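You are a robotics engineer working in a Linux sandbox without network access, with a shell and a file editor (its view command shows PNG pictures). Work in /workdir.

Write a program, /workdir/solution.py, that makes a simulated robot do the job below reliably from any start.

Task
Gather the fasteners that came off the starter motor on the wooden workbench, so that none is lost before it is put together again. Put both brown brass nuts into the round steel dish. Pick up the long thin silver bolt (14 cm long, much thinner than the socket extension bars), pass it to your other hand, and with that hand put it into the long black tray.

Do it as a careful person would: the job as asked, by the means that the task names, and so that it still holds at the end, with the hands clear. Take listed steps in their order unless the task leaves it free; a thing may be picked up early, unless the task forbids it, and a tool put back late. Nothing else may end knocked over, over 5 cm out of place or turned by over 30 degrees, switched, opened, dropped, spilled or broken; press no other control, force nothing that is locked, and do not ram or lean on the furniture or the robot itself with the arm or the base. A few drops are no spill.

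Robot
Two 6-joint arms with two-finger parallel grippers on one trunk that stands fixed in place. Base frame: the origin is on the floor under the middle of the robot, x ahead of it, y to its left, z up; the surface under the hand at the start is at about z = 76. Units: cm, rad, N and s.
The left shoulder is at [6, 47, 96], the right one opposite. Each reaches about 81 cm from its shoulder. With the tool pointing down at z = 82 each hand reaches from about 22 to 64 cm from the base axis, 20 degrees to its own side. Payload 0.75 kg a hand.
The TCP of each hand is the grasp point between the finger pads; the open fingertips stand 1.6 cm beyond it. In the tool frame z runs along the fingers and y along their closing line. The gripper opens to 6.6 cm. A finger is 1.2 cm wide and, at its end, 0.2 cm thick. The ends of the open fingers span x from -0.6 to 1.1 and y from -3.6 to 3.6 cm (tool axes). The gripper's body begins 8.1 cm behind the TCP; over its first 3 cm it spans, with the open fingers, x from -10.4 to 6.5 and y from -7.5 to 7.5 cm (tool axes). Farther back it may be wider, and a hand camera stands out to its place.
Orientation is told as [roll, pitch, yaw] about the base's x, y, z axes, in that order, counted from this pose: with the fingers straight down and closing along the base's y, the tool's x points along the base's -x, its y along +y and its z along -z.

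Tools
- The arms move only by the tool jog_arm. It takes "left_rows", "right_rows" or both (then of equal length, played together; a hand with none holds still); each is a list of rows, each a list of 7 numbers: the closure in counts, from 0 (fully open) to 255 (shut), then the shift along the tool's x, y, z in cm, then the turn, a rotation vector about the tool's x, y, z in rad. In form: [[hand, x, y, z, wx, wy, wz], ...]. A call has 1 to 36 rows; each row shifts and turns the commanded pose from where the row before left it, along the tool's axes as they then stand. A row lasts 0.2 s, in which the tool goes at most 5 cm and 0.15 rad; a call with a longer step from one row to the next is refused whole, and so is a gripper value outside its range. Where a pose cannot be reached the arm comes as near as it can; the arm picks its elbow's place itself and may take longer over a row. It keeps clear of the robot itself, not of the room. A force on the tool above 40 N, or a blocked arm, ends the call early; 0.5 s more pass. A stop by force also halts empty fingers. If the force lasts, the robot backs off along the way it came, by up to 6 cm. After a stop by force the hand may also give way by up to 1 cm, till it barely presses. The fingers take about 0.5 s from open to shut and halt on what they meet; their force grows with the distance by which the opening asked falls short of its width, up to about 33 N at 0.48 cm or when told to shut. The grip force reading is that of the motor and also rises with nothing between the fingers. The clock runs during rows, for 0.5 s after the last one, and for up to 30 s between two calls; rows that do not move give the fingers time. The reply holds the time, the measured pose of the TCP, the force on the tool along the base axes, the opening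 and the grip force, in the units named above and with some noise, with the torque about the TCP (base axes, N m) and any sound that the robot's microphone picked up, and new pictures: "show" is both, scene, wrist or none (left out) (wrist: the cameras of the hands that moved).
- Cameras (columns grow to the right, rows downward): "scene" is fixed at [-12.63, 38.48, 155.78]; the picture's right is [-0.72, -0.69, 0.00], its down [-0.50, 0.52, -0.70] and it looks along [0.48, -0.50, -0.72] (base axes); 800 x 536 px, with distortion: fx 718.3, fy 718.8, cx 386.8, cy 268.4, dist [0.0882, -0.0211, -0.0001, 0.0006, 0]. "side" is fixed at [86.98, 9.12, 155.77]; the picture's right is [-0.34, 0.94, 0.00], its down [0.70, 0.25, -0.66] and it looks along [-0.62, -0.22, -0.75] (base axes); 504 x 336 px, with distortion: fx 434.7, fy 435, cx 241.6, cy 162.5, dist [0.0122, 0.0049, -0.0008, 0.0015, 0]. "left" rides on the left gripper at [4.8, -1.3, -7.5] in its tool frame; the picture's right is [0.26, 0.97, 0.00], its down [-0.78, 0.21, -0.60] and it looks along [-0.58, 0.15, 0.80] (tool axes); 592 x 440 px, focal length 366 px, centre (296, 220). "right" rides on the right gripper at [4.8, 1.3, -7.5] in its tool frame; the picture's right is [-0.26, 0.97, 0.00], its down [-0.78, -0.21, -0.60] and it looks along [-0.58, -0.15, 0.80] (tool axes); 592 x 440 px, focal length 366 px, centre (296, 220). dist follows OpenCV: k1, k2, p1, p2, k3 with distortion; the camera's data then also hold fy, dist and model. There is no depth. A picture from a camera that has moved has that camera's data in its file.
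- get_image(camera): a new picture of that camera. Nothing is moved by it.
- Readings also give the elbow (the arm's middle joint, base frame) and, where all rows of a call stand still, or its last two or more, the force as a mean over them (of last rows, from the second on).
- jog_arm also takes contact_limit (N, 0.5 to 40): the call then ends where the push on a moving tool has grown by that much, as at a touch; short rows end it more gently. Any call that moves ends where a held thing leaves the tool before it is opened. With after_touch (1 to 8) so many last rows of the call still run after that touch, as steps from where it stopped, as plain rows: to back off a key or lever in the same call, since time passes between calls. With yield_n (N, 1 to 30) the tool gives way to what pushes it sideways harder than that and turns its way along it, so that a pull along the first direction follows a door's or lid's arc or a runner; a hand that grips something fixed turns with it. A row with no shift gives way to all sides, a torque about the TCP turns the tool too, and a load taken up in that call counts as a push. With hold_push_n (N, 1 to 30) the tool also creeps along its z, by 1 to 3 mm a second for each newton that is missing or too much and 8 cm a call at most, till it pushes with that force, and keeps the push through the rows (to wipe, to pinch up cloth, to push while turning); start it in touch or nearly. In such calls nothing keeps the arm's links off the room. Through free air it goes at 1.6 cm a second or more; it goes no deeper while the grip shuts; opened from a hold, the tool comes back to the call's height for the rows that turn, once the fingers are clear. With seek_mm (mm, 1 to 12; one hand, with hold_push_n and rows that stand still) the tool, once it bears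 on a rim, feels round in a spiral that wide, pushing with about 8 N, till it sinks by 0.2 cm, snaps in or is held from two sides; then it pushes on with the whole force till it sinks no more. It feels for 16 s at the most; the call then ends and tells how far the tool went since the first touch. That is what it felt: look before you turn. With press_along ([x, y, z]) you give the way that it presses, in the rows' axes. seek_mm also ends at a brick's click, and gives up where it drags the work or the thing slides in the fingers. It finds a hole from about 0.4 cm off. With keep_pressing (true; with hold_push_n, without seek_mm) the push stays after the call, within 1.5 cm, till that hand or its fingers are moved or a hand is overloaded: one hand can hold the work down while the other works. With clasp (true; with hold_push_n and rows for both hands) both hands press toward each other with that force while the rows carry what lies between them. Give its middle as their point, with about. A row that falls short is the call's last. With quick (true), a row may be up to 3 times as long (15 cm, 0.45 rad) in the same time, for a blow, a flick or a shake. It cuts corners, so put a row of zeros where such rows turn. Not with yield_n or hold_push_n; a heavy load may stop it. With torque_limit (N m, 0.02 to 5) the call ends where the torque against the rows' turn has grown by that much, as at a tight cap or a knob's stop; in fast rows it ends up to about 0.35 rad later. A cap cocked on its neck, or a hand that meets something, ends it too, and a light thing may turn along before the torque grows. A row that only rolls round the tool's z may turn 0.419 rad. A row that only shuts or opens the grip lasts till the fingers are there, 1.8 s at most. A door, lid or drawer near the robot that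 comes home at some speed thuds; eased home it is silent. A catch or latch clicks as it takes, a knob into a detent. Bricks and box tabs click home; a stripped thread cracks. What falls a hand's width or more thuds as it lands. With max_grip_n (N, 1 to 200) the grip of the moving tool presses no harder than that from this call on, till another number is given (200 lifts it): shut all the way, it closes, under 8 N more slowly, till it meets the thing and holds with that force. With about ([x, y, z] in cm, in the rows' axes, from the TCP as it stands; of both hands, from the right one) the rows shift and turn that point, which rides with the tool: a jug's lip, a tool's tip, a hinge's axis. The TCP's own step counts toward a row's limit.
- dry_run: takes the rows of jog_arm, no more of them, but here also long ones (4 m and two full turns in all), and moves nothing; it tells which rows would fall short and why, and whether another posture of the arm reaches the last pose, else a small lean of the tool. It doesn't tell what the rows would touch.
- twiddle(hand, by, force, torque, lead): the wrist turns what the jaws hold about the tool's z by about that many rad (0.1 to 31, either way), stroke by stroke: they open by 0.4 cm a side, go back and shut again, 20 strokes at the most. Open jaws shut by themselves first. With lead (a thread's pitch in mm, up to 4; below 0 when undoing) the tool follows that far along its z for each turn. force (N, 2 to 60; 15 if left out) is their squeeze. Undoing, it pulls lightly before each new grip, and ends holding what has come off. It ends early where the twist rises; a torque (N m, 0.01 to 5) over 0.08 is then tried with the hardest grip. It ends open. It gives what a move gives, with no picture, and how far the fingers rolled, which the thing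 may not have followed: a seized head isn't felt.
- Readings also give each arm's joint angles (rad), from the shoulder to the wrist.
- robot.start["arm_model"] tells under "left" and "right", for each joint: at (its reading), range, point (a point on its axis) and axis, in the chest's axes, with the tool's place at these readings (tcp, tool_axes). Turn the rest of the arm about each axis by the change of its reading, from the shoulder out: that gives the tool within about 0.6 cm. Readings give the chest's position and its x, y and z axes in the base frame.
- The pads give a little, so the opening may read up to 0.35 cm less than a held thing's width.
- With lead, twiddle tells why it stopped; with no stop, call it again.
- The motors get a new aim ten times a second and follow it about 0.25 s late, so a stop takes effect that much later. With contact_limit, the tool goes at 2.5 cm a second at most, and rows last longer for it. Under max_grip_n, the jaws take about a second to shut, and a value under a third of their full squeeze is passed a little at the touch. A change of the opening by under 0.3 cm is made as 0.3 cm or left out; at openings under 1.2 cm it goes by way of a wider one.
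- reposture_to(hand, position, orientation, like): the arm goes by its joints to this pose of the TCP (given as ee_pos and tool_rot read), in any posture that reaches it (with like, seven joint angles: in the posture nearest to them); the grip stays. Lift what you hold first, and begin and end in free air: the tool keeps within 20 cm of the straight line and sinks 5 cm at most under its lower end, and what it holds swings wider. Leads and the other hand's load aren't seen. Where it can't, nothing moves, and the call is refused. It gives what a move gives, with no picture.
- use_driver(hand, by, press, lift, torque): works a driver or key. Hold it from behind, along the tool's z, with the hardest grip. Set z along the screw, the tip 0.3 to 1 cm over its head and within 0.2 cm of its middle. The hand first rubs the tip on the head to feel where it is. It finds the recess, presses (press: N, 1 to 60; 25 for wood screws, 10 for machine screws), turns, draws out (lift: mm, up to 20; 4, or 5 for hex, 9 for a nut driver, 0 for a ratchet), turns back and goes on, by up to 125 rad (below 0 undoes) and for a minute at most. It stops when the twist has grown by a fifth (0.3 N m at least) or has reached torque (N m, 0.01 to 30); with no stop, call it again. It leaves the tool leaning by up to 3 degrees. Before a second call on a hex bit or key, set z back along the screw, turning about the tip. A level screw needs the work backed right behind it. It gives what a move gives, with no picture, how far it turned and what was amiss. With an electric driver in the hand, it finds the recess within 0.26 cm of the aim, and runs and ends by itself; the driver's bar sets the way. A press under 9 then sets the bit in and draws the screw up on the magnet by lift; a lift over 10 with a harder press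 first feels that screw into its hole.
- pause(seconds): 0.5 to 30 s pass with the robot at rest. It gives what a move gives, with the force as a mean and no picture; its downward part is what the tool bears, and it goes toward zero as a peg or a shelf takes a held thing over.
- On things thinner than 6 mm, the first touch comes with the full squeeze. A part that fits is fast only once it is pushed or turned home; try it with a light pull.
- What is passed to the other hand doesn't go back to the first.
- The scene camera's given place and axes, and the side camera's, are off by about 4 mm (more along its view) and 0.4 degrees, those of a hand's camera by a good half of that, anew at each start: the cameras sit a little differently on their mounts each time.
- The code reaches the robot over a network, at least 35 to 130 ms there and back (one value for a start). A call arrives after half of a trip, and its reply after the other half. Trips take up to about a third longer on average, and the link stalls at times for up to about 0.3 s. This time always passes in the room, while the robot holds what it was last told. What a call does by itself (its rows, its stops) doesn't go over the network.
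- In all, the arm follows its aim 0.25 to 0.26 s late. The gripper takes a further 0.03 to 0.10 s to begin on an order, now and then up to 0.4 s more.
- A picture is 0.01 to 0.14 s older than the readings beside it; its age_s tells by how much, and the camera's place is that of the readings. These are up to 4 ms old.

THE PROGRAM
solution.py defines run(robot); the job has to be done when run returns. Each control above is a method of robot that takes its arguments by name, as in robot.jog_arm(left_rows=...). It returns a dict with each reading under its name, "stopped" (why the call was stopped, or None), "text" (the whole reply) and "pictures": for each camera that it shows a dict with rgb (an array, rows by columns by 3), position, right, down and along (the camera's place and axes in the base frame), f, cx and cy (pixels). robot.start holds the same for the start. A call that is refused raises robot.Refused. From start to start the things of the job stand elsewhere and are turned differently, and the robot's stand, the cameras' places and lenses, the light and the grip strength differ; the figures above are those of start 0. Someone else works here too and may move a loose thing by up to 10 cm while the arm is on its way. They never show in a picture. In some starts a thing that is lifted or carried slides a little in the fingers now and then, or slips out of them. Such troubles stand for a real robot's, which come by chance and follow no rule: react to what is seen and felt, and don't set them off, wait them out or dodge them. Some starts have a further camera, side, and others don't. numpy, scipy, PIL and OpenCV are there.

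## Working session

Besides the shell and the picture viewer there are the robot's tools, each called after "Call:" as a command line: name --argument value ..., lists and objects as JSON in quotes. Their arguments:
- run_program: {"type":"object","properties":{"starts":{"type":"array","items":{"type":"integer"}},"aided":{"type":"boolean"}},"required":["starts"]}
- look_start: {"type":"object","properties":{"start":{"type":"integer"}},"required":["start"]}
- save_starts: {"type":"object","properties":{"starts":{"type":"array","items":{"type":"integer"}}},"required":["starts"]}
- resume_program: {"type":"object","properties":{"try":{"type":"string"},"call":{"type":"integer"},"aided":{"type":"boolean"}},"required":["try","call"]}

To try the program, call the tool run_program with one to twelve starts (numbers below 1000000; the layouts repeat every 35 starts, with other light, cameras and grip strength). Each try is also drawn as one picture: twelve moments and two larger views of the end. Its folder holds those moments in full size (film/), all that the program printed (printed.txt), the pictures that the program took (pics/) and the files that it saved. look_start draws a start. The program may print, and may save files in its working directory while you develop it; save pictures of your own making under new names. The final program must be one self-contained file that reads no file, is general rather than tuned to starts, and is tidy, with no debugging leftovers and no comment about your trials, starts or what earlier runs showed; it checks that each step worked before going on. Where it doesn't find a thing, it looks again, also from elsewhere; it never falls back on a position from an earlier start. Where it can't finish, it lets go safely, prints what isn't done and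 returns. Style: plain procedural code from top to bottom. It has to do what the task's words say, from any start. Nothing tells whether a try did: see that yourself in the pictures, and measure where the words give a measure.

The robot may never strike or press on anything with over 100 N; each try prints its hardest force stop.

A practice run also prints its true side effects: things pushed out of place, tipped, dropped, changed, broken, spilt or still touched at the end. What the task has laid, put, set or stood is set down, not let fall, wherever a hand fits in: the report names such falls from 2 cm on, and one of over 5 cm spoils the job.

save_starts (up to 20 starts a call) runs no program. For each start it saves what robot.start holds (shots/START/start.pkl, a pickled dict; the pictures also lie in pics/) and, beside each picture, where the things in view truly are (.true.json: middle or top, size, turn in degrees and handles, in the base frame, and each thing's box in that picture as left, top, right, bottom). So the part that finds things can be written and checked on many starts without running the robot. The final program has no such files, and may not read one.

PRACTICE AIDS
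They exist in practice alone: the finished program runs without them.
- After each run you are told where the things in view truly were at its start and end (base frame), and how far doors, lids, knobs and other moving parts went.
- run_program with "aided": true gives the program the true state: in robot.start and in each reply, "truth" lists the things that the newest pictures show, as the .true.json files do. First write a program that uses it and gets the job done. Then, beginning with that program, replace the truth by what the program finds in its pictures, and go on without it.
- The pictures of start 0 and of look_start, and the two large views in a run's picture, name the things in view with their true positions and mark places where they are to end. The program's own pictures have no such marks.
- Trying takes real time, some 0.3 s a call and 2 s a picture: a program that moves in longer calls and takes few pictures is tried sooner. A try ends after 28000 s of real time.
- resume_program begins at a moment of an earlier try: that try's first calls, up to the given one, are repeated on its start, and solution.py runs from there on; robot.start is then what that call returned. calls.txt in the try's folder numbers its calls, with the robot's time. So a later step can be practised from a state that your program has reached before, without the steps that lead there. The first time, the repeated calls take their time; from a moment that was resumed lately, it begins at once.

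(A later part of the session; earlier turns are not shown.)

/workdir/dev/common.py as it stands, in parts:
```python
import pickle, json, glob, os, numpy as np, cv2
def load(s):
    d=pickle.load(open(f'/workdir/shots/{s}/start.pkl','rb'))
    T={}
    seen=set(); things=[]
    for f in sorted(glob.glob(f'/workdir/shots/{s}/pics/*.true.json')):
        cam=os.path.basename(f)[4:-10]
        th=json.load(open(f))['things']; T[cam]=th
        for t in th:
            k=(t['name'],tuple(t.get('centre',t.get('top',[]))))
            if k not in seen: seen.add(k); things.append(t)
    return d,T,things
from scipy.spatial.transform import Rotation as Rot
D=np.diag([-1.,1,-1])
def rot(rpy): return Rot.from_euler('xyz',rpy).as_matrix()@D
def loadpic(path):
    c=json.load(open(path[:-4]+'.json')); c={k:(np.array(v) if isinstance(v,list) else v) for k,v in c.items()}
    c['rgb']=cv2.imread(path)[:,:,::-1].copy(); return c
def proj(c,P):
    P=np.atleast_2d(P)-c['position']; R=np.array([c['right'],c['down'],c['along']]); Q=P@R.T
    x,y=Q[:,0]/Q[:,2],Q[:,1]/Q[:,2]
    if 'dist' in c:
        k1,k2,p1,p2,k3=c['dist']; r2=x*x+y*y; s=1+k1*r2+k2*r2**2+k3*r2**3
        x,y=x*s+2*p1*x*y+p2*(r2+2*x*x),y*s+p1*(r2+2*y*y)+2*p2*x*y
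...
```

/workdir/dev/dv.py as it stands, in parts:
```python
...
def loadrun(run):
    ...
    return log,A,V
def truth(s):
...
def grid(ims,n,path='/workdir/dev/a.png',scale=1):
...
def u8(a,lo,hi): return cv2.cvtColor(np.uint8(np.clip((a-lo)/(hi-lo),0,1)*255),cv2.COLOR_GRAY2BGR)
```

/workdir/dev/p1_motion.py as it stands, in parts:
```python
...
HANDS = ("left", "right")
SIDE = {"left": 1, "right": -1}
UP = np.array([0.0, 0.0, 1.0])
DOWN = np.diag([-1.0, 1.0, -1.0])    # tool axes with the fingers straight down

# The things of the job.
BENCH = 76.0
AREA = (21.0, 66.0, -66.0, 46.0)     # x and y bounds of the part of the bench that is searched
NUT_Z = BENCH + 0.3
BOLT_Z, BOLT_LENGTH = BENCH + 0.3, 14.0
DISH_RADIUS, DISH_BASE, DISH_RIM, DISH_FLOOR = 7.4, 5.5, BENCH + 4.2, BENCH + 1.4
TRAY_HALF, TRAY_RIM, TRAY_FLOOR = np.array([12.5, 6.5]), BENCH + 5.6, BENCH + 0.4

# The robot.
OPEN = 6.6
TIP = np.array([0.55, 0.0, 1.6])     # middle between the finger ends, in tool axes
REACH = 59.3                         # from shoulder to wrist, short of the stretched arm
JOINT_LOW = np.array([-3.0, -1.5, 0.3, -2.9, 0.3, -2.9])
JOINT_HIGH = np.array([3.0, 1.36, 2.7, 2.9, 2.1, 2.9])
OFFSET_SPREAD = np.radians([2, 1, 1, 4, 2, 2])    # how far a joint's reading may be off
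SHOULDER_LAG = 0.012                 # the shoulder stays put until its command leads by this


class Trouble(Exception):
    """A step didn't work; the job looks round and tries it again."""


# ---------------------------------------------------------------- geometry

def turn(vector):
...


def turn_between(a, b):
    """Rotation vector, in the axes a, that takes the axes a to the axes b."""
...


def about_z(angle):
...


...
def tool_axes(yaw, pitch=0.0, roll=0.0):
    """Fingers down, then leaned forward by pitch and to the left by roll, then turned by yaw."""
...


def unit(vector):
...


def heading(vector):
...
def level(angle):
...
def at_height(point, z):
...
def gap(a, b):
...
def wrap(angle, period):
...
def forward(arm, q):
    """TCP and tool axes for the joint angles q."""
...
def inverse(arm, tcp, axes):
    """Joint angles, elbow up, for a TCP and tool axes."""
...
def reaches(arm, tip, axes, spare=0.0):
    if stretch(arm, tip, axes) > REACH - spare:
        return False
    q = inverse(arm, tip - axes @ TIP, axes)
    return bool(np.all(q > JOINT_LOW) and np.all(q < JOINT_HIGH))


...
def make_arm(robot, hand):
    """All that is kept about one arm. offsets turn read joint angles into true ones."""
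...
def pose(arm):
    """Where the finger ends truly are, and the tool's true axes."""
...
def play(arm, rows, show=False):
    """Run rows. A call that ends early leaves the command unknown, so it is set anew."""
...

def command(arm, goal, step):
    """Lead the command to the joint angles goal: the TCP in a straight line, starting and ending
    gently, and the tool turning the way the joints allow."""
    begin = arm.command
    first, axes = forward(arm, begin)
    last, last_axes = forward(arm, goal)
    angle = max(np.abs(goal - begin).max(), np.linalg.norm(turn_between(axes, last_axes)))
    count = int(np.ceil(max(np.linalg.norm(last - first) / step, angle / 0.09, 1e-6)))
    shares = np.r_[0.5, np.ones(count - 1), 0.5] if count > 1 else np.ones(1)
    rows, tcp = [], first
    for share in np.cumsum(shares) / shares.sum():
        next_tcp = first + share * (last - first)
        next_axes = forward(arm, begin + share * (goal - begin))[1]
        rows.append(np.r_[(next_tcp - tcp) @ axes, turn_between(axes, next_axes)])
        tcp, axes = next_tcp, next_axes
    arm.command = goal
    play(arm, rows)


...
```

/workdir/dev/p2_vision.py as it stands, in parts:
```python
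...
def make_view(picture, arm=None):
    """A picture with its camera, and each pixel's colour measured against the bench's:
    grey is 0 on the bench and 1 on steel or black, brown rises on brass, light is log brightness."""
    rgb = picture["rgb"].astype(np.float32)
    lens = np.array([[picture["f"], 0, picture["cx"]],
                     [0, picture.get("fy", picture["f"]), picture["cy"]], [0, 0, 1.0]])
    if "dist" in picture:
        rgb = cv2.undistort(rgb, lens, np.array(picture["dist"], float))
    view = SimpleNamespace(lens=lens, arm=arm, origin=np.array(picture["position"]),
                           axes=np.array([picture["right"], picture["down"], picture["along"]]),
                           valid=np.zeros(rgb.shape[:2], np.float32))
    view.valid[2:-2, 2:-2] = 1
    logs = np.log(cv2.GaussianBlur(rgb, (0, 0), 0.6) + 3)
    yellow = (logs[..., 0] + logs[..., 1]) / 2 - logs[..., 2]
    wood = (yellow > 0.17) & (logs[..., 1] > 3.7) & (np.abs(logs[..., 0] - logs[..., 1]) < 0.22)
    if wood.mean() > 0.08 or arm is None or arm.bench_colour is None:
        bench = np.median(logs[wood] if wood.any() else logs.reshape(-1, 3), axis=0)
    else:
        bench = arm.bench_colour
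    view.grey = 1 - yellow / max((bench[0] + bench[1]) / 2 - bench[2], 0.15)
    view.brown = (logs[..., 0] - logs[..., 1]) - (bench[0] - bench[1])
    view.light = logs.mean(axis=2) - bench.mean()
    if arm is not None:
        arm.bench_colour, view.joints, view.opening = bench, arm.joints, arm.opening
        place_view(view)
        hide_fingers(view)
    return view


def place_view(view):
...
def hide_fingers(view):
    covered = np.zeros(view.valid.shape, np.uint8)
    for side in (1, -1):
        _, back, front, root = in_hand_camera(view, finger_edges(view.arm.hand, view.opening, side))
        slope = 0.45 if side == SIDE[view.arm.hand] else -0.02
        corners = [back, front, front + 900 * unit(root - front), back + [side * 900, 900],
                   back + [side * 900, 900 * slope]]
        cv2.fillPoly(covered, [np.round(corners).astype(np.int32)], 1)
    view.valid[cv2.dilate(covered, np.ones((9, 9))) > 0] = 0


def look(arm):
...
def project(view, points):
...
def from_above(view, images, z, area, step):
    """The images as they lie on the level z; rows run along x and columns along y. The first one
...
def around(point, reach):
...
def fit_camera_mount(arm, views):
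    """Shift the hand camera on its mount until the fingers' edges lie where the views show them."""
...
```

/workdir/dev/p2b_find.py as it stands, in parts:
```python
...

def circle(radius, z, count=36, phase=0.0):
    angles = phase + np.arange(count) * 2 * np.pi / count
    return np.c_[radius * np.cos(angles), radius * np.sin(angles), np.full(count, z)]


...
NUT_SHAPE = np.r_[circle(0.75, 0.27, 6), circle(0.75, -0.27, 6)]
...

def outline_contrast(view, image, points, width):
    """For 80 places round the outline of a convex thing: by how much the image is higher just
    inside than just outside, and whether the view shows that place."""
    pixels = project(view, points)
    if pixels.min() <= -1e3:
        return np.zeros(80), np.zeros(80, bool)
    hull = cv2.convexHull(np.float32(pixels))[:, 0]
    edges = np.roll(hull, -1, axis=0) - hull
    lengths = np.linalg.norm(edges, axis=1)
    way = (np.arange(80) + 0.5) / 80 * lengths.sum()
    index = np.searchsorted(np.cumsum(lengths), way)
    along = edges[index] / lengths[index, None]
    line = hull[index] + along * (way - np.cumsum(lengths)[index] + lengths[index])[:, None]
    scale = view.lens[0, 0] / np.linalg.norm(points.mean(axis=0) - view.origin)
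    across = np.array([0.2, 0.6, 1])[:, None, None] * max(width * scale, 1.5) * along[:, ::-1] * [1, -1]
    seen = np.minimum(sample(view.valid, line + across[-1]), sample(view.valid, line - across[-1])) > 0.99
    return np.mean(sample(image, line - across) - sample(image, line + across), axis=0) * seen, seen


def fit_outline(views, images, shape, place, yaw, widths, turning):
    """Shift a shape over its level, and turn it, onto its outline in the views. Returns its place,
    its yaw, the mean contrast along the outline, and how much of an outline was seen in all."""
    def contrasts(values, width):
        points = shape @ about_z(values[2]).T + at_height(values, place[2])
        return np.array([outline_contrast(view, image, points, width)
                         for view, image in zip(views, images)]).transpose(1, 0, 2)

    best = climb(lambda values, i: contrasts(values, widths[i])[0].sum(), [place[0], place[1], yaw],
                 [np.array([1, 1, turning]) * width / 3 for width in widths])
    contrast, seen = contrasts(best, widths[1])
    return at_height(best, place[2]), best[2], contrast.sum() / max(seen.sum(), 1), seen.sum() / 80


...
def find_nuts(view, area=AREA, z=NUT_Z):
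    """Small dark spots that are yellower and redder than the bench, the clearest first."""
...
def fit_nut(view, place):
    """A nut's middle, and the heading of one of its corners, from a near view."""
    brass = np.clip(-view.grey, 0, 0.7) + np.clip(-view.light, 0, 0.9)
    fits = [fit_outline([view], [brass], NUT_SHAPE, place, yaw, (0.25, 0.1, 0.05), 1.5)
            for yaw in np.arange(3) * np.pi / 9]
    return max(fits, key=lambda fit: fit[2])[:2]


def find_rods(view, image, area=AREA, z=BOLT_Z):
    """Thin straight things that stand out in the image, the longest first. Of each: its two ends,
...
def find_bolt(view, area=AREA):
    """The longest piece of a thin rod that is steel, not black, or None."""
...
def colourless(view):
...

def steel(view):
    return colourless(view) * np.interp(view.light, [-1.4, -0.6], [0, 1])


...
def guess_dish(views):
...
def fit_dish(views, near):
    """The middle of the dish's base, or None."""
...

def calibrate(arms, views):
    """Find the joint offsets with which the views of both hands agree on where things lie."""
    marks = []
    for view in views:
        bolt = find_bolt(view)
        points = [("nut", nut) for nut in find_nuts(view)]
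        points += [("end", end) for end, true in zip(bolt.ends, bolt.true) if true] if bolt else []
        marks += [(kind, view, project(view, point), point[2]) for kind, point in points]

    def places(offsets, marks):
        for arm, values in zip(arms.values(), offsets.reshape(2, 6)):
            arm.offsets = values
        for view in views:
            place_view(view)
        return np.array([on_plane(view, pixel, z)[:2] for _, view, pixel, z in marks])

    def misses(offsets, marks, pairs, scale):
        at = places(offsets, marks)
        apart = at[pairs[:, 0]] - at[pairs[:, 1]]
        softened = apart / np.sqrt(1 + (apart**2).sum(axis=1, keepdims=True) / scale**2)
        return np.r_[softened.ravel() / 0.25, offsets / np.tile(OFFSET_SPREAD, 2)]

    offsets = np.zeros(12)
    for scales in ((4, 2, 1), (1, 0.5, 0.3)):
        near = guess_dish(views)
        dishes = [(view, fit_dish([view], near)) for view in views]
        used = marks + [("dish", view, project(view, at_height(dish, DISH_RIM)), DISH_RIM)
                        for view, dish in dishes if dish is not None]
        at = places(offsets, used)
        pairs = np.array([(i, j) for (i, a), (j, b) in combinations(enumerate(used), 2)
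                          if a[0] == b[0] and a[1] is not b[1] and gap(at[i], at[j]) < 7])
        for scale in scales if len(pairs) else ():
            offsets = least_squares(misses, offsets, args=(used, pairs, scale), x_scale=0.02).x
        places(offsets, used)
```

```bash
cd /workdir && python - <<'EOF'
p='dev/p1_motion.py'; s=open(p).read()
a=s.index('# The things of the job.'); b=s.index('class Trouble')
s=s[:a]+'''# The things of the job.
BENCH = 76.0
AREA = (21.0, 66.0, -66.0, 46.0)     # x and y bounds of the part of the bench that is searched
NUT_Z, NUT_WIDTH = BENCH + 0.3, 1.3
BOLT_Z, BOLT_WIDTH, BOLT_LENGTH = BENCH + 0.3, 0.5, 14.0
CLUTTER_TOP = BENCH + 10.5           # anything else on the bench is taken to be as tall as the motor
# A vessel's rim is a box of this half size with rounded corners; its base is smaller by inset.
# light maps brightness, against the bench's, to how well it suits the vessel.
DISH = dict(name="dish", half=np.array([7.4, 7.4]), corner=7.4, inset=1.9, rim=BENCH + 4.2,
            floor=BENCH + 1.4, yaws=np.zeros(1), light=([-1.4, -0.6], [0, 1]))
TRAY = dict(name="tray", half=np.array([12.5, 6.5]), corner=1.3, inset=1.0, rim=BENCH + 5.6,
            floor=BENCH + 0.4, yaws=np.arange(24) * np.pi / 24, light=([-0.3, 0.2], [1, 0]))

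# The robot.
OPEN = 6.6
TIP = np.array([0.55, 0.0, 1.6])     # middle between the finger ends, in tool axes
REACH = 59.3                         # from shoulder to wrist, short of the stretched arm
NEAREST_X = 25.0                     # the finger ends keep this far ahead of the trunk
JOINT_LOW = np.array([-3.0, -1.5, 0.3, -2.9, 0.3, -2.9])
JOINT_HIGH = np.array([3.0, 1.36, 2.7, 2.9, 2.1, 2.9])
OFFSET_SPREAD = np.radians([2, 1, 1, 4, 2, 2])    # how far a joint's reading may be off


'''+s[b:]
a=s.index('def command(arm')
s=s[:a]+'''def follow(arm, path):
    """Lead the command through a path of joint angles."""
    poses = [forward(arm, q) for q in [arm.command, *path]]
    rows = []
    for (tcp, axes), (next_tcp, next_axes) in zip(poses, poses[1:]):
        shift, spin = (next_tcp - tcp) @ axes, turn_between(axes, next_axes)
        count = int(max(np.linalg.norm(shift) / 4.8, np.linalg.norm(spin) / 0.14)) + 1
        rows += [np.r_[shift @ turn(spin * i / count), spin] / count for i in range(count)]
    arm.command = path[-1]
    play(arm, rows)


def joint_path(arm, goal, step):
    """From where the arm is to the joint angles goal: the TCP in a straight line, starting and
    ending gently, and the tool turning the way the joints allow."""
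    first, last = forward(arm, arm.joints)[0], forward(arm, goal)[0]
    count = int(max(np.linalg.norm(last - first) / step, np.abs(goal - arm.joints).max() / 0.09)) + 1
    shares = np.r_[0.5, np.ones(count - 1), 0.5] if count > 1 else np.ones(1)
    return [inverse(arm, first + share * (last - first),
                    forward(arm, arm.joints + share * (goal - arm.joints))[1])
            for share in np.cumsum(shares) / shares.sum()]


def with_friction(arm, path):
    """The commands for a path. Shoulder and elbow stay put until their command leads them by
    enough to beat their friction, which is greatest when the shoulder lifts an outstretched arm."""
    lead, commands = arm.command - arm.joints, []
    if len(path) > 4:
        lead = np.zeros(6)
    for before, q in zip([arm.joints, *path], path):
        radius = arm.links[:2] @ np.sin([q[1], q[1] + q[2]])
        for joint, low, high in ((1, -0.0005 * radius, 0.011), (2, -0.006, 0.006)):
            if q[joint] > before[joint] + 0.002:
                lead[joint] = max(lead[joint], high)
            elif q[joint] < before[joint] - 0.002:
                lead[joint] = min(lead[joint], low)
        commands.append(q + lead)
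    return commands


def move(arm, tip, axes, within=None, step=2.5):
    """Bring the finger ends to tip; with within, correct until they are that near."""
    if not reaches(arm, tip, axes, spare=-0.6):
        raise Trouble(f"the {arm.hand} hand can't reach {np.round(tip, 1)}")
    goal = inverse(arm, tip - axes @ TIP, axes) - arm.offsets
    for _ in range(6 if within else 1):
        follow(arm, with_friction(arm, joint_path(arm, goal, step)))
        if within and np.linalg.norm((pose(arm)[0] - tip) * [1, 1, 0.5]) < within:
            break


def drawn_in(arm, tip, axes):
    """tip, moved toward the shoulder if the arm is too short for it."""
    inward = level(heading(arm.shoulder - tip))
    return next((tip + d * inward for d in np.arange(0, 12, 0.5) if reaches(arm, tip + d * inward, axes)), tip)


def rise(arm, height):
    here, axes = pose(arm)
    if here[2] < height - 1:
        move(arm, drawn_in(arm, at_height(here, height), axes), axes)


def travel(arm, tip, axes, height, within=None):
    """Go to tip by a way that crosses the bench at height or above."""
    rise(arm, height)
    if tip[2] < height - 1:
        move(arm, drawn_in(arm, at_height(tip, height), axes), axes)
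    move(arm, tip, axes, within)


def set_opening(arm, opening):
    arm.closure = round(255 * (1 - opening / OPEN))
    play(arm, np.zeros((4, 6)))


def touch_down(arm, place, axes):
    """Lower the hand in small steps over place until it bears on something, then take the load off.
    Friction shows in the force reading, so the hand also has to have stopped sinking. Returns the
    height at which the lowest corner of the fingers is read to be."""
    drop = 0.5 * abs(axes[2, 0]) + (arm.opening / 2 + 0.2) * abs(axes[2, 1])
    move(arm, place + (drop + 1.2) * UP, axes, within=0.2)
    heights = [pose(arm)[0][2]]
    while True:
        move(arm, at_height(place, heights[-1] - 0.3), axes)
        heights.append(pose(arm)[0][2])
        push = arm.reply[arm.hand + "_wrist_force"][2]
        if push > 24 or (push > 11 and len(heights) > 2 and heights[-3] - heights[-1] < 0.2):
            break
        if heights[-1] < place[2] - 1.8 or len(heights) > 25:
            raise Trouble("the hand found nothing to bear on")
    follow(arm, [arm.joints])
    return pose(arm)[0][2] - drop
'''
s=s.replace("""    q = inverse(arm, tip - axes @ TIP, axes)
    return bool(np.all(q > JOINT_LOW) and np.all(q < JOINT_HIGH))""","""    q = inverse(arm, tip - axes @ TIP, axes)
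    return bool(np.all(q > JOINT_LOW + spare / 20) and np.all(q < JOINT_HIGH - spare / 20))""")
open(p,'w').write(s)

p='dev/p2b_find.py'; s=open(p).read()
a=s.index('def circle('); b=s.index('def outline_contrast')
s=s[:a]+'''def circle(radius, z, count):
    angles = np.arange(count) * 2 * np.pi / count
    return np.c_[radius * np.cos(angles), radius * np.sin(angles), np.full(count, z)]


def vessel_shape(vessel):
    """Points on a vessel's rim and round its base, from the middle of its base."""
    rim = circle(vessel.corner, vessel.rim - BENCH, 36)
    rim[:, :2] += np.sign(rim[:, :2].round(6)) * (vessel.half - vessel.corner)
    return np.r_[rim, rim * np.r_[1 - vessel.inset / vessel.half, 0]]


def outside_rim(vessel, points, place=None, yaw=None):
    """How far outside a vessel's rim points lie, seen from above; negative inside."""
    place, yaw = (vessel.place, vessel.yaw) if place is None else (place, yaw)
    beyond = np.abs((points[..., :2] - place[:2]) @ about_z(yaw)[:2, :2]) - vessel.half + vessel.corner
    return (np.linalg.norm(np.maximum(beyond, 0), axis=-1) + np.minimum(beyond.max(axis=-1), 0)
            - vessel.corner)


'''+s[b:]
s=s.replace("""    fits = [fit_outline([view], [brass], NUT_SHAPE, place""","""    shape = np.r_[circle(0.75, 0.27, 6), circle(0.75, -0.27, 6)]
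    fits = [fit_outline([view], [brass], shape, place""")
a=s.index('def steel(view)'); b=s.index('def calibrate')
s=s[:a]+'''def guess_vessel(vessel, views):
    """The place and yaw at which the vessel's shape best fills a colourless patch of the bench.
    Where the views leave that open, it is taken to be near where it was last seen."""
    step = 0.5
    tops = np.array([from_above(view, [colourless(view) * np.interp(view.light, *vessel.light)],
                                vessel.rim - 1, AREA, step) for view in views])
    evidence = (tops[:, 0] * (2 * tops[:, 1] - 1)).sum(axis=0) / np.maximum(tops[:, 0].sum(axis=0), 1)
    offsets = np.mgrid[-36:37, -36:37].transpose(1, 2, 0) * step
    cells = np.indices(evidence.shape).transpose(1, 2, 0) * step + [AREA[0], AREA[2]]
    scores = []
    for yaw in vessel.yaws:
        distance = outside_rim(vessel, offsets, np.zeros(2), yaw)
        inside, outside = distance < -0.7, (distance > 1.2) & (distance < 3.2)
        kernel = np.float32(inside / inside.sum() - outside / outside.sum())
        score = cv2.filter2D(evidence, -1, kernel, borderType=cv2.BORDER_CONSTANT)
        if vessel.place is not None:
            score -= 0.003 * np.linalg.norm(cells - vessel.place[:2], axis=2)
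            score -= 0.02 * abs(wrap(yaw - vessel.yaw, np.pi))
        scores.append(np.where(cells[..., 0] > NEAREST_X, score, -9))
    index, row, column = np.unravel_index(np.argmax(scores), np.shape(scores))
    return at_height(cells[row, column], BENCH), vessel.yaws[index]


def fit_vessel(vessel, views, place, yaw):
    return fit_outline(views, [colourless(view) for view in views], vessel_shape(vessel), place, yaw,
                       (3, 1.2, 0.5, 0.2), 0.1 * (len(vessel.yaws) > 1))


'''+s[b:]
s=s.replace("def calibrate(arms, views):","def calibrate(arms, dish, views):")
s=s.replace("""        near = guess_dish(views)
        dishes = [(view, fit_dish([view], near)) for view in views]
        used = marks + [("dish", view, project(view, at_height(dish, DISH_RIM)), DISH_RIM)
                        for view, dish in dishes if dish is not None]
""","""        near = guess_vessel(dish, views)
        fits = [(view, fit_vessel(dish, [view], *near)) for view in views]
        used = marks + [("dish", view, project(view, at_height(fit.place, dish.rim)), dish.rim)
                        for view, fit in fits if fit.contrast > 0.5 and fit.seen > 0.28]
""")
s=s.replace("""    return at_height(best, place[2]), best[2], contrast.sum() / max(seen.sum(), 1), seen.sum() / 80""","""    return SimpleNamespace(place=at_height(best, place[2]), yaw=best[2], seen=seen.sum() / 80,
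                           contrast=contrast.sum() / max(seen.sum(), 1))""")
s=s.replace("return max(fits, key=lambda fit: fit[2])[:2]","return max(fits, key=lambda fit: fit.contrast)")
s=s.replace("for arm, values in zip(arms.values(), offsets","for arm, values in zip(arms, offsets")
open(p,'w').write(s)
EOF
cat > dev/p3_job.py <<'EOF'


# ---------------------------------------------------------------- looking round

# Places of the finger ends, with yaw and pitch in degrees, from which each hand looks over the bench.
LOOKOUTS = {"left": [(27, 30, 101, 0, 0), (27, 14, 103, 0, -8), (27, 1, 99, 10, 0), (38, 27, 99, -65, 0)],
            "right": [(27, -42, 101, 0, 0), (27, -24, 103, 0, -8), (27, -4, 100, 0, 0), (29, 2, 95, 25, 8),
                      (36, -12, 97, 70, 5)]}
MORE_LOOKOUTS = {"left": [(44, 34, 98, -20, -15), (46, 16, 98, -20, -10), (42, 2, 97, -50, 5), (34, 8, 99, 60, -5)],
                 "right": [(44, -52, 98, 10, -15), (46, -32, 98, 20, -15), (46, -12, 98, 20, -10),
                           (34, -16, 99, -60, -5)]}
CARRY_Z, TRAVEL_Z = BENCH + 7.5, BENCH + 13


def park(arm):
    travel(arm, np.array([30, SIDE[arm.hand] * 44, BENCH + 25]), DOWN, TRAVEL_Z)


def look_round(job, lookouts):
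    views = []
    for arm in job.arms:
        for *tip, yaw, pitch in lookouts[arm.hand]:
            travel(arm, np.array(tip, float), tool_axes(*np.radians([yaw, pitch])), TRAVEL_Z)
            views.append(look(arm))
        park(arm)
    return views


def look_into(job, vessel):
    """Two views down into a vessel, between the open fingers of the right hand."""
    arm, views = job.arms[1], []
    yaw = wrap(vessel.yaw - 0.4, np.pi) + 0.4
    for back, aside in ((9, 1.5), (5, -1)):
        tip = at_height(vessel.place + about_z(yaw) @ [-back, aside, 0], BENCH + 19)
        tip[0] = max(tip[0], NEAREST_X + 1)
        axes = tool_axes(yaw, -0.1)
        travel(arm, drawn_in(arm, tip, axes), axes, TRAVEL_Z)
        views.append(look(arm))
    return views


def nuts_in(vessel, view):
    nuts = find_nuts(view, around(vessel.place, 14), vessel.floor + 0.3)
    return [nut for nut in nuts if outside_rim(vessel, nut) < -vessel.inset]


def bolt_in(vessel, view):
    """The ends of a bright rod on a vessel's floor, or None."""
    for rod in find_rods(view, view.light, around(vessel.place, 16), vessel.floor + 0.3):
        if rod.length > 7 and np.all(outside_rim(vessel, np.linspace(*rod.ends, 5)) < -vessel.inset - 0.8):
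            return rod.ends
    return None


def whole_bolt(rod, middle=None):
    """Both ends of the bolt, of which rod is a piece; without a true end it lies about middle."""
    along = unit(rod.ends[1] - rod.ends[0])
    middles = [end + sign * along * BOLT_LENGTH / 2 for end, sign, true in zip(rod.ends, (1, -1), rod.true) if true]
    if not middles:
        middles = rod.ends if middle is None else [rod.ends[0] + along * (along @ (middle - rod.ends[0]))]
    return np.mean(middles, axis=0) + np.outer([-1, 1], along) * BOLT_LENGTH / 2


def take_stock(job, views):
    """Find the vessels, what lies loose on the bench and what stands in the way."""
    for vessel in (job.dish, job.tray):
        fit = fit_vessel(vessel, views, *guess_vessel(vessel, views))
        vessel.place, vessel.yaw = (fit.place, fit.yaw) if fit.contrast > 0.3 and fit.seen > 0.4 else (None, 0)
    vessels = [vessel for vessel in (job.dish, job.tray) if vessel.place is not None]

    sightings = [nut for view in views for nut in find_nuts(view)
                 if all(outside_rim(vessel, nut) > -vessel.inset for vessel in vessels)]
    job.nuts = []
    while sightings and len(job.nuts) < 2:
        groups = [[other for other in sightings if gap(nut, other) < 1] for nut in sightings]
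        job.nuts.append(np.median(max(groups[::-1], key=len), axis=0))
        sightings = [nut for nut in sightings if gap(nut, job.nuts[-1]) >= 1]

    rods = [rod for rod in map(find_bolt, views) if rod and rod.length > 6]
    job.bolt = whole_bolt(max(rods, key=lambda rod: rod.length + 3 * sum(rod.true))) if rods else None

    tops = np.array([from_above(view, [view.grey > 0.5], BENCH + 5, AREA, 0.5) for view in views])
    cells = np.indices(tops.shape[2:]).transpose(1, 2, 0) * 0.5 + [AREA[0], AREA[2]]
    free = np.any(tops[:, 0] * (1 - tops[:, 1]) > 0.5, axis=0) | (cells[..., 0] < 45)
    for vessel in vessels:
        free |= outside_rim(vessel, cells) < 4
    job.clutter = ndimage.binary_opening(~free, iterations=2)


def survey(job):
    """Look over the whole bench and into the vessels, and again from elsewhere if a thing is missing."""
    views = []
    for lookouts in (LOOKOUTS, MORE_LOOKOUTS):
        views += look_round(job, lookouts)
        if not job.calibrated:
            for arm in job.arms:
                fit_camera_mount(arm, [view for view in views if view.arm is arm])
            calibrate(job.arms, job.dish, views)
            job.calibrated = True
        take_stock(job, views)
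        job.nuts_done, job.bolt_done = [], False
        if job.dish.place is not None and len(job.nuts) < 2:
            job.nuts_done = max((nuts_in(job.dish, view) for view in look_into(job, job.dish)), key=len)
        if job.tray.place is not None and job.bolt is None:
            job.bolt_done = any(bolt_in(job.tray, view) is not None for view in look_into(job, job.tray))
        park(job.arms[1])
        note("survey", "dish", job.dish.place, "tray", job.tray.place, job.tray.yaw, "nuts", job.nuts, "in", job.nuts_done, "bolt", job.bolt, job.bolt_done)
        if (job.dish.place is not None and job.tray.place is not None
                and len(job.nuts) + len(job.nuts_done) >= 2 and (job.bolt_done or job.bolt is not None)):
            break


def find_again(job, arm, vessel, axes, height, offsets):
    """Make sure where a vessel stands now. Past shut fingers the camera sees only a strip of the
    bench, so if the first strip doesn't show the rim in its place, the hand scans strip by strip."""
    ahead = level(heading(-axes[:, 0]))
    sight = axes @ unit(np.array([-0.25, 0, 1]))
    camera = axes @ (arm.camera_place - TIP)
    strip = camera + sight * (vessel.rim - height - camera[2]) / sight[2]
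    for _ in range(3):
        views = []
        for offset in offsets:
            tip = drawn_in(arm, at_height(vessel.place + offset * ahead - strip, height), axes)
            if tip[0] < NEAREST_X or clash(job, tip, axes, 1) > 0:
                continue
            move(arm, tip, axes)
            views.append(look(arm))
            if len(views) == 1:
                fit = fit_vessel(vessel, views, vessel.place, vessel.yaw)
                note("confirm", vessel.name, fit, vessel.place)
                if fit.contrast > 0.6 and fit.seen > 0.15 and gap(fit.place, vessel.place) < 1.5:
                    vessel.place = fit.place
                    return
        if not views:
            break
        fit = fit_vessel(vessel, views, *guess_vessel(vessel, views))
        note("scan", vessel.name, fit)
        shift, vessel.place, vessel.yaw = gap(fit.place, vessel.place), fit.place, fit.yaw
        if shift < 3 and fit.contrast > 0.35:
            return
    raise Trouble(f"the {vessel.name} isn't where it was")


# ---------------------------------------------------------------- choosing how to hold the hand

def gripper_points(opening):
    """Points on the fingers and under the gripper's body, in tool axes from the finger ends."""
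    points = [(x, y, -8.1) for x in np.linspace(-10.4, 6.5, 9) for y in np.linspace(-7.5, 7.5, 9)]
    for depth in np.linspace(0, 9.7, 14):
        points += [(x, side * (opening / 2 + 0.2 + share * 0.35 * depth), 1.6 - depth)
                   for x in np.linspace(-0.2 * depth, 1.1 + 0.28 * depth, 3)
                   for side in (1, -1) for share in (0, 1)]
    return np.array(points) - TIP


def obstacle_tops(job, points, taken=None):
    """The height of what stands at points, with a margin, but for the thing that lies at taken."""
    rows, columns = np.round((points[:, :2] - [AREA[0], AREA[2]]) / 0.5).astype(int).T
    tops = job.clutter[np.clip(rows, 0, len(job.clutter) - 1),
                       np.clip(columns, 0, job.clutter.shape[1] - 1)] * CLUTTER_TOP
    for vessel in (job.dish, job.tray):
        if vessel.place is not None:
            distance = outside_rim(vessel, points)
            wall = np.interp(distance, [-vessel.inset - 1, -0.8], [vessel.floor, vessel.rim + 0.5])
            tops = np.maximum(tops, wall * (distance > -vessel.inset - 1) * (distance < 0.5))
    things = [nut[None] for nut in job.nuts + job.nuts_done]
    things += [] if job.bolt is None else [np.linspace(*job.bolt, 29)]
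    for thing in things:
        if taken is None or np.linalg.norm(thing - taken, axis=1).min() > 0.5:
            near = np.linalg.norm(points[:, None, :2] - thing[:, :2], axis=2).min(axis=1) < 1.1
            tops = np.maximum(tops, near * (thing[0, 2] + 0.8))
    return tops


def clash(job, tip, axes, opening):
    """How deep the gripper would be in other things, summed over its points."""
    points = tip + gripper_points(opening) @ axes.T
    return np.clip(obstacle_tops(job, points, tip + 0.3 * UP) - points[:, 2], 0, 1.5).sum()


def plan_hand(job, arm, tips, yaws, opening, rolls=(0,), steepest=35):
    """The best of the tips and ways to hold the hand there: clear of other things, within reach,
    and as upright as can be. Its cost is infinite if there is none."""
    best = SimpleNamespace(cost=np.inf)
    for pitch, roll, yaw, tip in product(range(0, steepest + 1, 5), rolls, yaws, tips):
        cost = (pitch / 15)**2 + (roll / 8)**2 + wrap(yaw - heading(tip - arm.shoulder) / 2, 2 * np.pi)**2
        axes = tool_axes(yaw, *np.radians([pitch, roll]))
        if cost < best.cost and tip[0] > NEAREST_X - 1 and reaches(arm, tip, axes, spare=0.7):
            cost += 2 * clash(job, tip, axes, opening)
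            if cost < best.cost:
                best = SimpleNamespace(cost=cost, tip=tip, axes=axes, yaw=yaw, pitch=np.radians(pitch))
    return best


def any_yaw():
    return np.radians(np.arange(-120, 121, 15))


def dish_spots(job):
    """Places on the dish's floor that are clear of a nut that is already there."""
    spots = job.dish.place + np.r_[circle(1.6, 0, 6), circle(3.0, 0, 12)] + (job.dish.floor - BENCH) * UP
    return [spot for spot in spots if all(gap(spot, nut) > 2.9 for nut in job.nuts_done)]


def bench_spots(job, room):
    """Places on the bench with nothing within room of them."""
    spots = [np.array([x, y, BENCH]) for x in range(29, 50, 4) for y in range(-56, 37, 4)]
    ring = np.concatenate([circle(radius, 0, 24) for radius in np.linspace(0, room, 6)])
    return [spot for spot in spots if not obstacle_tops(job, spot + ring).any()]


# ---------------------------------------------------------------- the steps of the job

def holds(arm, width):
    return max(width - 0.45, 0.08) < arm.opening < width + 0.4


def check_hold(arm, width, name):
    if not holds(arm, width):
        raise Trouble(f"the {name} isn't in the {arm.hand} hand")


def let_go(arm, place, axes):
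    touch_down(arm, place, axes)
    set_opening(arm, arm.opening + 1.3)
    rise(arm, TRAVEL_Z)
    set_opening(arm, OPEN)


def hover(arm, plan, back):
    """Look at the place of a grip from back along the fingers."""
    travel(arm, plan.tip - back * plan.axes[:, 2], plan.axes, TRAVEL_Z)
    return look(arm)


def see_nut(view, place, within):
    nuts = [nut for nut in find_nuts(view, around(place, 6), place[2]) if gap(nut, place) < within]
    if not nuts:
        raise Trouble("the nut isn't where it was")
    return fit_nut(view, min(nuts, key=lambda nut: gap(nut, place)))


def pick_nut(job, arm, index, plan):
    opening = 3.0
    nut = see_nut(hover(arm, plan, 8), job.nuts[index], 2.5)
    job.nuts[index] = nut.place
    tips = [nut.place - 0.3 * UP]
    across_flats = plan_hand(job, arm, tips, nut.yaw + np.arange(-3, 3) * np.pi / 3, opening)
    plan = plan_hand(job, arm, tips, any_yaw(), opening)
    plan = across_flats if across_flats.cost < plan.cost + 3 else plan
    if plan.cost == np.inf:
        raise Trouble("the nut is out of reach")
    note("nut", nut, "plan", plan.cost, np.degrees([plan.yaw, plan.pitch]))
    set_opening(arm, opening)
    move(arm, plan.tip - 6 * plan.axes[:, 2], plan.axes)
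    place = plan.tip
    for _ in range(3):
        felt = touch_down(arm, place, plan.axes)
        seen = see_nut(look(arm), at_height(place, felt + 0.3), 1.5).place
        tip, axes = pose(arm)
        place = at_height(seen, felt)
        note("touch", felt, "off", (seen - tip) @ axes)
        if np.all(np.abs((seen - tip) @ axes)[:2] < [0.3, 0.5]):
            break
    set_opening(arm, 0)
    note("grip", arm.opening)
    check_hold(arm, NUT_WIDTH, "nut")
    del job.nuts[index]
    rise(arm, CARRY_Z)
    check_hold(arm, NUT_WIDTH, "nut")


def put_nut(job):
    """Take the nut that is easiest to take to the dish. One that no hand can bring all the way
    is set down where the other hand reaches it."""
    opening = NUT_WIDTH + 1.3
    places = [plan_hand(job, arm, dish_spots(job), any_yaw(), opening) for arm in job.arms]
    choices = [(plan_hand(job, arm, [nut - 0.3 * UP], any_yaw(), 3.0), place, arm, index)
               for arm, place in zip(job.arms, places) for index, nut in enumerate(job.nuts)]
    pick, place, arm, index = min(choices, key=lambda choice: choice[0].cost + min(choice[1].cost, 20))
    if pick.cost == np.inf or min(plan.cost for plan in places) == np.inf:
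        raise Trouble("a nut or the dish is out of reach")
    note("put_nut", arm.hand, job.nuts[index], pick.cost, place.cost)
    pick_nut(job, arm, index, pick)
    if place.cost < 20:
        find_again(job, arm, job.dish, place.axes, CARRY_Z, (-4.5, 0, 4.5))
        place = plan_hand(job, arm, dish_spots(job), any_yaw(), opening)
    if place.cost < 20:
        goal = job.nuts_done
    else:
        other = job.arms[arm is job.arms[0]]
        spots = [spot for spot in bench_spots(job, 4) if plan_hand(job, other, [spot], any_yaw(), 3.0).cost < 3]
        goal, place = job.nuts, plan_hand(job, arm, spots, any_yaw(), opening)
        if place.cost == np.inf:
            raise Trouble("there is no place that both hands reach")
    note("place", place.cost, place.tip, np.degrees([place.yaw, place.pitch]))
    travel(arm, place.tip + 3 * UP, place.axes, CARRY_Z)
    check_hold(arm, NUT_WIDTH, "nut")
    let_go(arm, place.tip, place.axes)
    goal.append(place.tip + 0.3 * UP)
    park(arm)


def plan_bolt_grip(job, arm, shifts):
    middle, along = job.bolt.mean(axis=0), unit(job.bolt[1] - job.bolt[0])
    plan = plan_hand(job, arm, [middle + shift * along - 0.3 * UP for shift in shifts],
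                     [heading(along), heading(-along)], 2.0, (0, -8, 8, -16, 16))
    if plan.cost == np.inf:
        raise Trouble("the bolt is out of reach")
    return plan


def pick_bolt(job, arm, shifts):
    """Take the bolt at one of the shifts from its middle. Returns the hand's pitch against the
    bolt, and how far ahead of the fingers the bolt's middle is."""
    middle = job.bolt.mean(axis=0)
    rod = find_bolt(hover(arm, plan_bolt_grip(job, arm, shifts), 8), around(middle, 12))
    if rod is None or gap(whole_bolt(rod, middle).mean(axis=0), middle) > 2.5:
        raise Trouble("the bolt isn't where it was")
    job.bolt = whole_bolt(rod, middle)
    plan = plan_bolt_grip(job, arm, shifts)
    note("bolt", job.bolt.ravel(), rod.true, rod.length, "plan", plan.cost, plan.tip, np.degrees([plan.yaw, plan.pitch]), plan.axes[2, 1])
    set_opening(arm, 2.0)
    travel(arm, plan.tip - 5 * plan.axes[:, 2], plan.axes, CARRY_Z)
    felt = touch_down(arm, plan.tip, plan.axes)
    set_opening(arm, 0)
    note("grip", arm.opening, felt, pose(arm)[0] - plan.tip)
    check_hold(arm, BOLT_WIDTH, "bolt")
    ahead = (job.bolt.mean(axis=0) - pose(arm)[0]) @ level(plan.yaw)
    job.bolt = None
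    rise(arm, CARRY_Z + 1)
    check_hold(arm, BOLT_WIDTH, "bolt")
    return plan.pitch, ahead


def see_held_bolt(arm, near, axes):
    """A point on the bolt in the other hand and its direction: two views each give a plane through it."""
    planes = []
    for aside in (1.7, -1.7):
        travel(arm, near + axes @ [0, aside, -5], axes, TRAVEL_Z + 4)
        view = look(arm)
        rods = find_rods(view, np.clip(view.grey, 0, 1), around(near, 13), near[2])
        if not rods:
            raise Trouble("the bolt isn't seen in the other hand")
        note("held", rods[0].ends.ravel(), rods[0].true)
        planes.append((unit(np.cross(*(rods[0].ends - view.origin))), view.origin))
    along = unit(np.cross(planes[0][0], planes[1][0]))
    planes.append((along, near))
    point = np.linalg.solve([normal for normal, _ in planes], [normal @ on for normal, on in planes])
    return point, along * np.sign(along[0])


def pass_bolt(job, pitch, ahead):
    """Hold the bolt out level over clear bench, and take it with the right hand near its middle.
    Returns how far ahead of the right fingers its middle is."""
    left, right = job.arms
    clear = max(vessel.place[1] + vessel.half[0] for vessel in (job.dish, job.tray)) + 6
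    middle = np.array([37, np.clip(clear, 0, 15), BENCH + 9])
    move(left, middle - [ahead, 0, 0], tool_axes(0, pitch, np.radians(-65)), step=1.5)
    check_hold(left, BOLT_WIDTH, "bolt")
    held = pose(left)[0]
    spacing = np.sign(ahead) * (abs(ahead) + 0.8)
    axes = tool_axes(0, 0, np.radians(40))
    point, along = see_held_bolt(right, held + [spacing, 0, 0], axes)
    point += along * ((held - point) @ along + spacing)
    note("pass", held, point, along)
    if np.linalg.norm(point - spacing * along - held) > 2.5 or along[0] < 0.8:
        raise Trouble("the bolt doesn't stand as it was taken")
    axes = turn(np.cross([1, 0, 0], along)) @ axes
    set_opening(right, 4.0)
    move(right, point - 2 * axes[:, 2], axes, within=0.3)
    move(right, point + 1.0 * axes[:, 2], axes, within=0.2, step=1.0)
    note("pass at", (point - pose(right)[0]) @ axes)
    look(right)
    set_opening(right, 0)
    note("grip", right.opening)
    check_hold(right, BOLT_WIDTH, "bolt")
    set_opening(left, 3.0)
    job.passed = True
    tip, axes = pose(left)
    move(left, tip - 7 * axes[:, 2], axes)
    park(left)
    set_opening(left, OPEN)
    return ahead - spacing


def put_bolt(job):
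    """Only the right hand touches the bolt once it has been passed."""
    left, right = job.arms
    if job.passed:
        pitch, ahead = pick_bolt(job, right, (0, -2, 2, -4, 4))
    else:
        pitch, ahead = 0, pass_bolt(job, *pick_bolt(job, left, (-4, 4)))
    height = BENCH + 12
    rise(right, height)
    check_hold(right, BOLT_WIDTH, "bolt")
    tray = job.tray
    find_again(job, right, tray, tool_axes(wrap(tray.yaw - 0.3, np.pi) + 0.3, pitch), height, (11.5, 16, 6, 1, -4, -9))
    yaw = wrap(tray.yaw - heading(-pose(right)[1][:, 0]), np.pi) + heading(-pose(right)[1][:, 0])
    place, axes = at_height(tray.place - ahead * level(yaw), tray.floor), tool_axes(yaw, pitch)
    travel(right, place + 3 * UP, axes, height - 2)
    check_hold(right, BOLT_WIDTH, "bolt")
    let_go(right, place, axes)
    park(right)


def make_safe(job, arm):
    """Set down on clear bench whatever the hand still holds, and take it out of the way, open."""
    play(arm, np.zeros((2, 6)))
    if arm.closure == 255 and arm.opening > 0.08:
        rise(arm, CARRY_Z + 1)
        here, axes = pose(arm)
        spots = sorted(bench_spots(job, 4 if arm.opening > 0.8 else 9), key=lambda spot: gap(spot, here))
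        plans = (plan_hand(job, arm, [spot], [0], 2.0, steepest=0) for spot in spots)
        plan = next((plan for plan in plans if plan.cost < np.inf), SimpleNamespace(tip=at_height(here, BENCH), axes=axes))
        travel(arm, plan.tip + 3 * UP, plan.axes, CARRY_Z + 1)
        let_go(arm, plan.tip, plan.axes)
    rise(arm, TRAVEL_Z)
    set_opening(arm, OPEN)
    park(arm)


def run(robot):
    job = SimpleNamespace(arms=[make_arm(robot, hand) for hand in HANDS], calibrated=False, passed=False,
                          dish=SimpleNamespace(**DISH, place=None, yaw=0.0),
                          tray=SimpleNamespace(**TRAY, place=None, yaw=0.0),
                          nuts=[], nuts_done=[], bolt=None, bolt_done=False)
    park(job.arms[1])
    for attempts_left in range(4, -1, -1):
        try:
            survey(job)
            nuts_to_do = job.nuts and len(job.nuts_done) < 2 and job.dish.place is not None
            bolt_to_do = job.bolt is not None and job.tray.place is not None
            if not attempts_left or not (nuts_to_do or bolt_to_do):
                break
            for _ in range(4):
                if nuts_to_do and job.nuts and len(job.nuts_done) < 2:
                    put_nut(job)
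            if bolt_to_do:
                put_bolt(job)
        except (Trouble, robot.Refused) as trouble:
            print("Starting over:", trouble)
            note("TROUBLE", trouble)
            for arm in job.arms[::-1]:
                try:
                    make_safe(job, arm)
                except (Trouble, robot.Refused) as trouble:
                    print("While clearing the hands:", trouble)
    if len(job.nuts_done) < 2:
        print(f"Not done: only {len(job.nuts_done)} of the 2 nuts seen in the dish.")
    if not job.bolt_done:
        print("Not done: the bolt wasn't seen in the tray.")
    if len(job.nuts_done) >= 2 and job.bolt_done:
        print("Done: both nuts are in the dish and the bolt is in the tray.")
EOF
python - <<'EOF'
p='/workdir/dev/p2_vision.py'; s=open(p).read()
s=s.replace("""                           axes=np.array([picture["right"], picture["down"], picture["along"]]),
                           valid=np.zeros(rgb.shape[:2], np.float32))
    view.valid[2:-2, 2:-2] = 1
""","""                           axes=np.array([picture["right"], picture["down"], picture["along"]]),
                           valid=np.ones(rgb.shape[:2], np.float32))
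""")
s=s.replace("""    covered = np.zeros(view.valid.shape, np.uint8)
""","""    covered = np.zeros(view.grey.shape, np.uint8)
""")
s=s.replace("""    view.valid[cv2.dilate(covered, np.ones((9, 9))) > 0] = 0
""","""    view.valid = np.float32(np.pad(cv2.dilate(covered, np.ones((9, 9)))[2:-2, 2:-2] == 0, 2))
""")
s+="""    for view in views:
        place_view(view)
        hide_fingers(view)
"""
open(p,'w').write(s)
EOF
cat > dev/wrap.py <<'EOF'


# ---- development only: record every reply
import pickle as _pickle, traceback as _tb, zlib as _z
_LOG = []
_OUT = open('out.txt', 'w')
def note(*a): print(len(_LOG) - 1, *[f'{x:.2f}' if isinstance(x, float) else {k: np.round(v, 2).tolist() for k, v in vars(x).items()} if isinstance(x, SimpleNamespace) else np.round(x, 2).tolist() if isinstance(x, (list, np.ndarray)) else x for x in a], file=_OUT, flush=True)
class _Rec:
    def __init__(s, r): s.r = r; s.start = r.start; s.Refused = r.Refused; _LOG.append(('start', {}, r.start))
    def __getattr__(s, n):
        f = getattr(s.r, n)
        def g(**kw):
            out = f(**kw)
            o = dict(out); o['pictures'] = {k: {**p, 'rgb': None} for k, p in out.get('pictures', {}).items()}
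            _LOG.append((n, kw, o)); return out
        return g
_run, _cal, _CAL = run, calibrate, {}
def calibrate(arms, *a):
    _cal(arms, *a)
    for arm in arms: _CAL[arm.hand] = (arm.offsets, arm.camera_place); note('cal', arm.hand, np.degrees(arm.offsets))
def run(robot):
    np.set_printoptions(precision=2, suppress=True, linewidth=200)
    try: _run(_Rec(robot))
    except Exception: print(_tb.format_exc()[-900:])
    _pickle.dump((_LOG, _CAL), open('log.pkl', 'wb'))
EOF
cat > dev/build.sh <<'EOF'
#!/bin/bash
# build.sh dev : with notes + logging;  build.sh : final (note lines stripped)
cd /workdir/dev
if [ "$1" = dev ]; then cat p1_motion.py p2_vision.py p2b_find.py p3_job.py wrap.py > ../solution.py
else cat p1_motion.py p2_vision.py p2b_find.py p3_job.py | grep -v '^ *note(' > ../solution.py; fi
python -m py_compile ../solution.py && wc -l ../solution.py; rm -rf ../__pycache__
EOF
chmod +x dev/build.sh; dev/build.sh dev
cat > dev/t3.py <<'EOF'
exec(open('/workdir/dev/dv.py').read())
import time
note=lambda *a:None
ims=[]
for s in (11,13,15,24,47,61):
    log,A,V=loadrun(f'007_start{s}'); T=truth(s); t=time.time()
    job=SimpleNamespace(arms=list(A.values()),dish=SimpleNamespace(**DISH, place=None, yaw=0.0),tray=SimpleNamespace(**TRAY, place=None, yaw=0.0),nuts_done=[])
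    for a in job.arms: fit_camera_mount(a,[v for v in V if v.arm is a])
    calibrate(job.arms,job.dish,V); take_stock(job,V)
    print(s,round(time.time()-t,1),job.dish.place,job.tray.place,np.degrees(job.tray.yaw).round(),job.nuts,job.bolt.ravel())
    for a in job.arms:
        t=time.time()
        f=lambda p:(round(float(p.cost),1),np.degrees([p.yaw,p.pitch,np.arcsin(p.axes[2,1])]).round().tolist()) if p.cost<np.inf else None
        print('  ',a.hand,[f(plan_hand(job,a,[n-0.3*UP],any_yaw(),3.0)) for n in job.nuts],'dish',f(plan_hand(job,a,dish_spots(job),any_yaw(),2.6)),end=' ')
        try: p=plan_bolt_grip(job,a,(-4,4)); print('bolt',f(p),p.tip,round(time.time()-t,1))
        except Trouble as e: print(e)
    cells=np.indices(job.clutter.shape).transpose(1,2,0).reshape(-1,2)*0.5+[AREA[0],AREA[2]]
    ims.append(cv2.resize(u8(obstacle_tops(job,cells).reshape(job.clutter.shape),74,87)[::-1,::-1],None,fx=2,fy=2,interpolation=0))
grid(ims,3)
for h in HANDS:
    for L in (LOOKOUTS,MORE_LOOKOUTS): print([reaches(A[h],np.array(t[:3],float),tool_axes(*np.radians(t[3:]))) for t in L[h]])
EOF
python dev/t3.py
```

```text
1094 ../solution.py
11 4.3 [42.33  1.8  76.  ] [ 39.53 -26.93  76.  ] 157.0 [array([53.69, 20.58, 76.3 ]), array([40.41, 26.57, 76.3 ])] [33.3  14.31 76.3  47.3  14.25 76.3 ]
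   left [(0.4, [-15.0, 10.0, 0.0]), (0.0, [-15.0, 0.0, 0.0])] dish (0.0, [-30.0, 0.0, 0.0]) bolt (0.1, [-0.0, 0.0, 0.0]) [44.3  14.26 76.  ] 0.1
   right [None, None] dish (0.0, [30.0, 0.0, 0.0]) the bolt is out of reach
13 3.8 [ 31.37 -13.33  76.  ] [ 36.87 -36.67  76.  ] 167.0 [array([52.23, 19.73, 76.3 ]), array([52.16, 16.35, 76.3 ])] [33.15  4.67 76.3  47.15  4.96 76.3 ]
   left [(0.1, [-15.0, 5.0, 0.0]), (0.1, [-15.0, 5.0, 0.0])] dish (1.0, [-45.0, 15.0, 0.0]) bolt (0.2, [1.0, 0.0, 0.0]) [44.15  4.9  76.  ] 0.1
   right [None, None] dish (0.0, [30.0, 0.0, 0.0]) bolt (0.7, [1.0, 10.0, 0.0]) [36.15  4.73 76.  ] 0.1
15 4.0 [ 44.47 -16.83  76.  ] [ 35.8 -50.2  76. ] 139.0 [array([43.39, -0.1 , 76.3 ]), array([ 31.27, -10.04,  76.3 ])] [32.65 -5.94 76.3  46.65 -6.12 76.3 ]
   left [(0.4, [-30.0, 10.0, 0.0]), (1.0, [-30.0, 15.0, 0.0])] dish None bolt (1.3, [-1.0, 0.0, -8.0]) [35.65 -5.98 76.  ] 0.1
   right [(0.5, [30.0, 10.0, 0.0]), (0.0, [30.0, 0.0, 0.0])] dish (0.0, [15.0, 0.0, 0.0]) bolt (0.2, [-1.0, 0.0, 0.0]) [43.65 -6.08 76.  ] 0.1
24 4.0 [49.6  -2.83 76.  ] [ 34.23 -11.77  76.  ] 88.0 [array([50.38, 12.79, 76.3 ]), array([42.08, 20.12, 76.3 ])] [37.6   8.99 76.3  51.6   9.14 76.3 ]
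   left [(0.0, [-15.0, 0.0, 0.0]), (0.0, [-15.0, 0.0, 0.0])] dish (1.1, [-45.0, 15.0, 0.0]) bolt (0.1, [1.0, 0.0, 0.0]) [48.6   9.11 76.  ] 0.1
   right [None, None] dish (0.1, [30.0, 5.0, 0.0]) bolt (5.2, [1.0, 15.0, 16.0]) [40.6   9.02 76.  ] 0.1
47 4.3 [ 36.5  -19.17  76.  ] [ 39.93 -41.87  76.  ] 3.0 [array([50.17, 12.39, 76.3 ]), array([39.13, 20.62, 76.3 ])] [32.4   3.83 76.3  46.4   3.61 76.3 ]
   left [(0.1, [-15.0, 5.0, 0.0]), (0.0, [-15.0, 0.0, 0.0])] dish (30.6, [-60.0, 35.0, 0.0]) bolt (0.2, [-1.0, 0.0, 0.0]) [43.4   3.66 76.  ] 0.1
   right [None, None] dish (0.0, [15.0, 0.0, 0.0]) bolt (0.4, [-1.0, 5.0, 0.0]) [35.4   3.79 76.  ] 0.1
61 3.7 [ 33.6 -20.4  76. ] [ 34.93 -46.03  76.  ] 118.0 [array([36.9 , 12.52, 76.3 ]), array([44.76, -1.95, 76.3 ])] [32.5  -5.61 76.3  46.5  -5.74 76.3 ]
   left [(0.0, [-30.0, 0.0, 0.0]), (1.0, [-30.0, 15.0, 0.0])] dish (30.6, [-60.0, 35.0, 0.0]) bolt (1.3, [-0.0, 0.0, -8.0]) [35.5  -5.64 76.  ] 0.1
   right [(3.0, [60.0, 25.0, 0.0]), (0.1, [30.0, 5.0, 0.0])] dish (0.0, [15.0, 0.0, 0.0]) bolt (0.2, [-0.0, 0.0, 0.0]) [43.5  -5.71 76.  ] 0.1
[True, True, True, True]
[True, False, False, True]
[True, True, True, True, True]
[True, True, False, True]
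```

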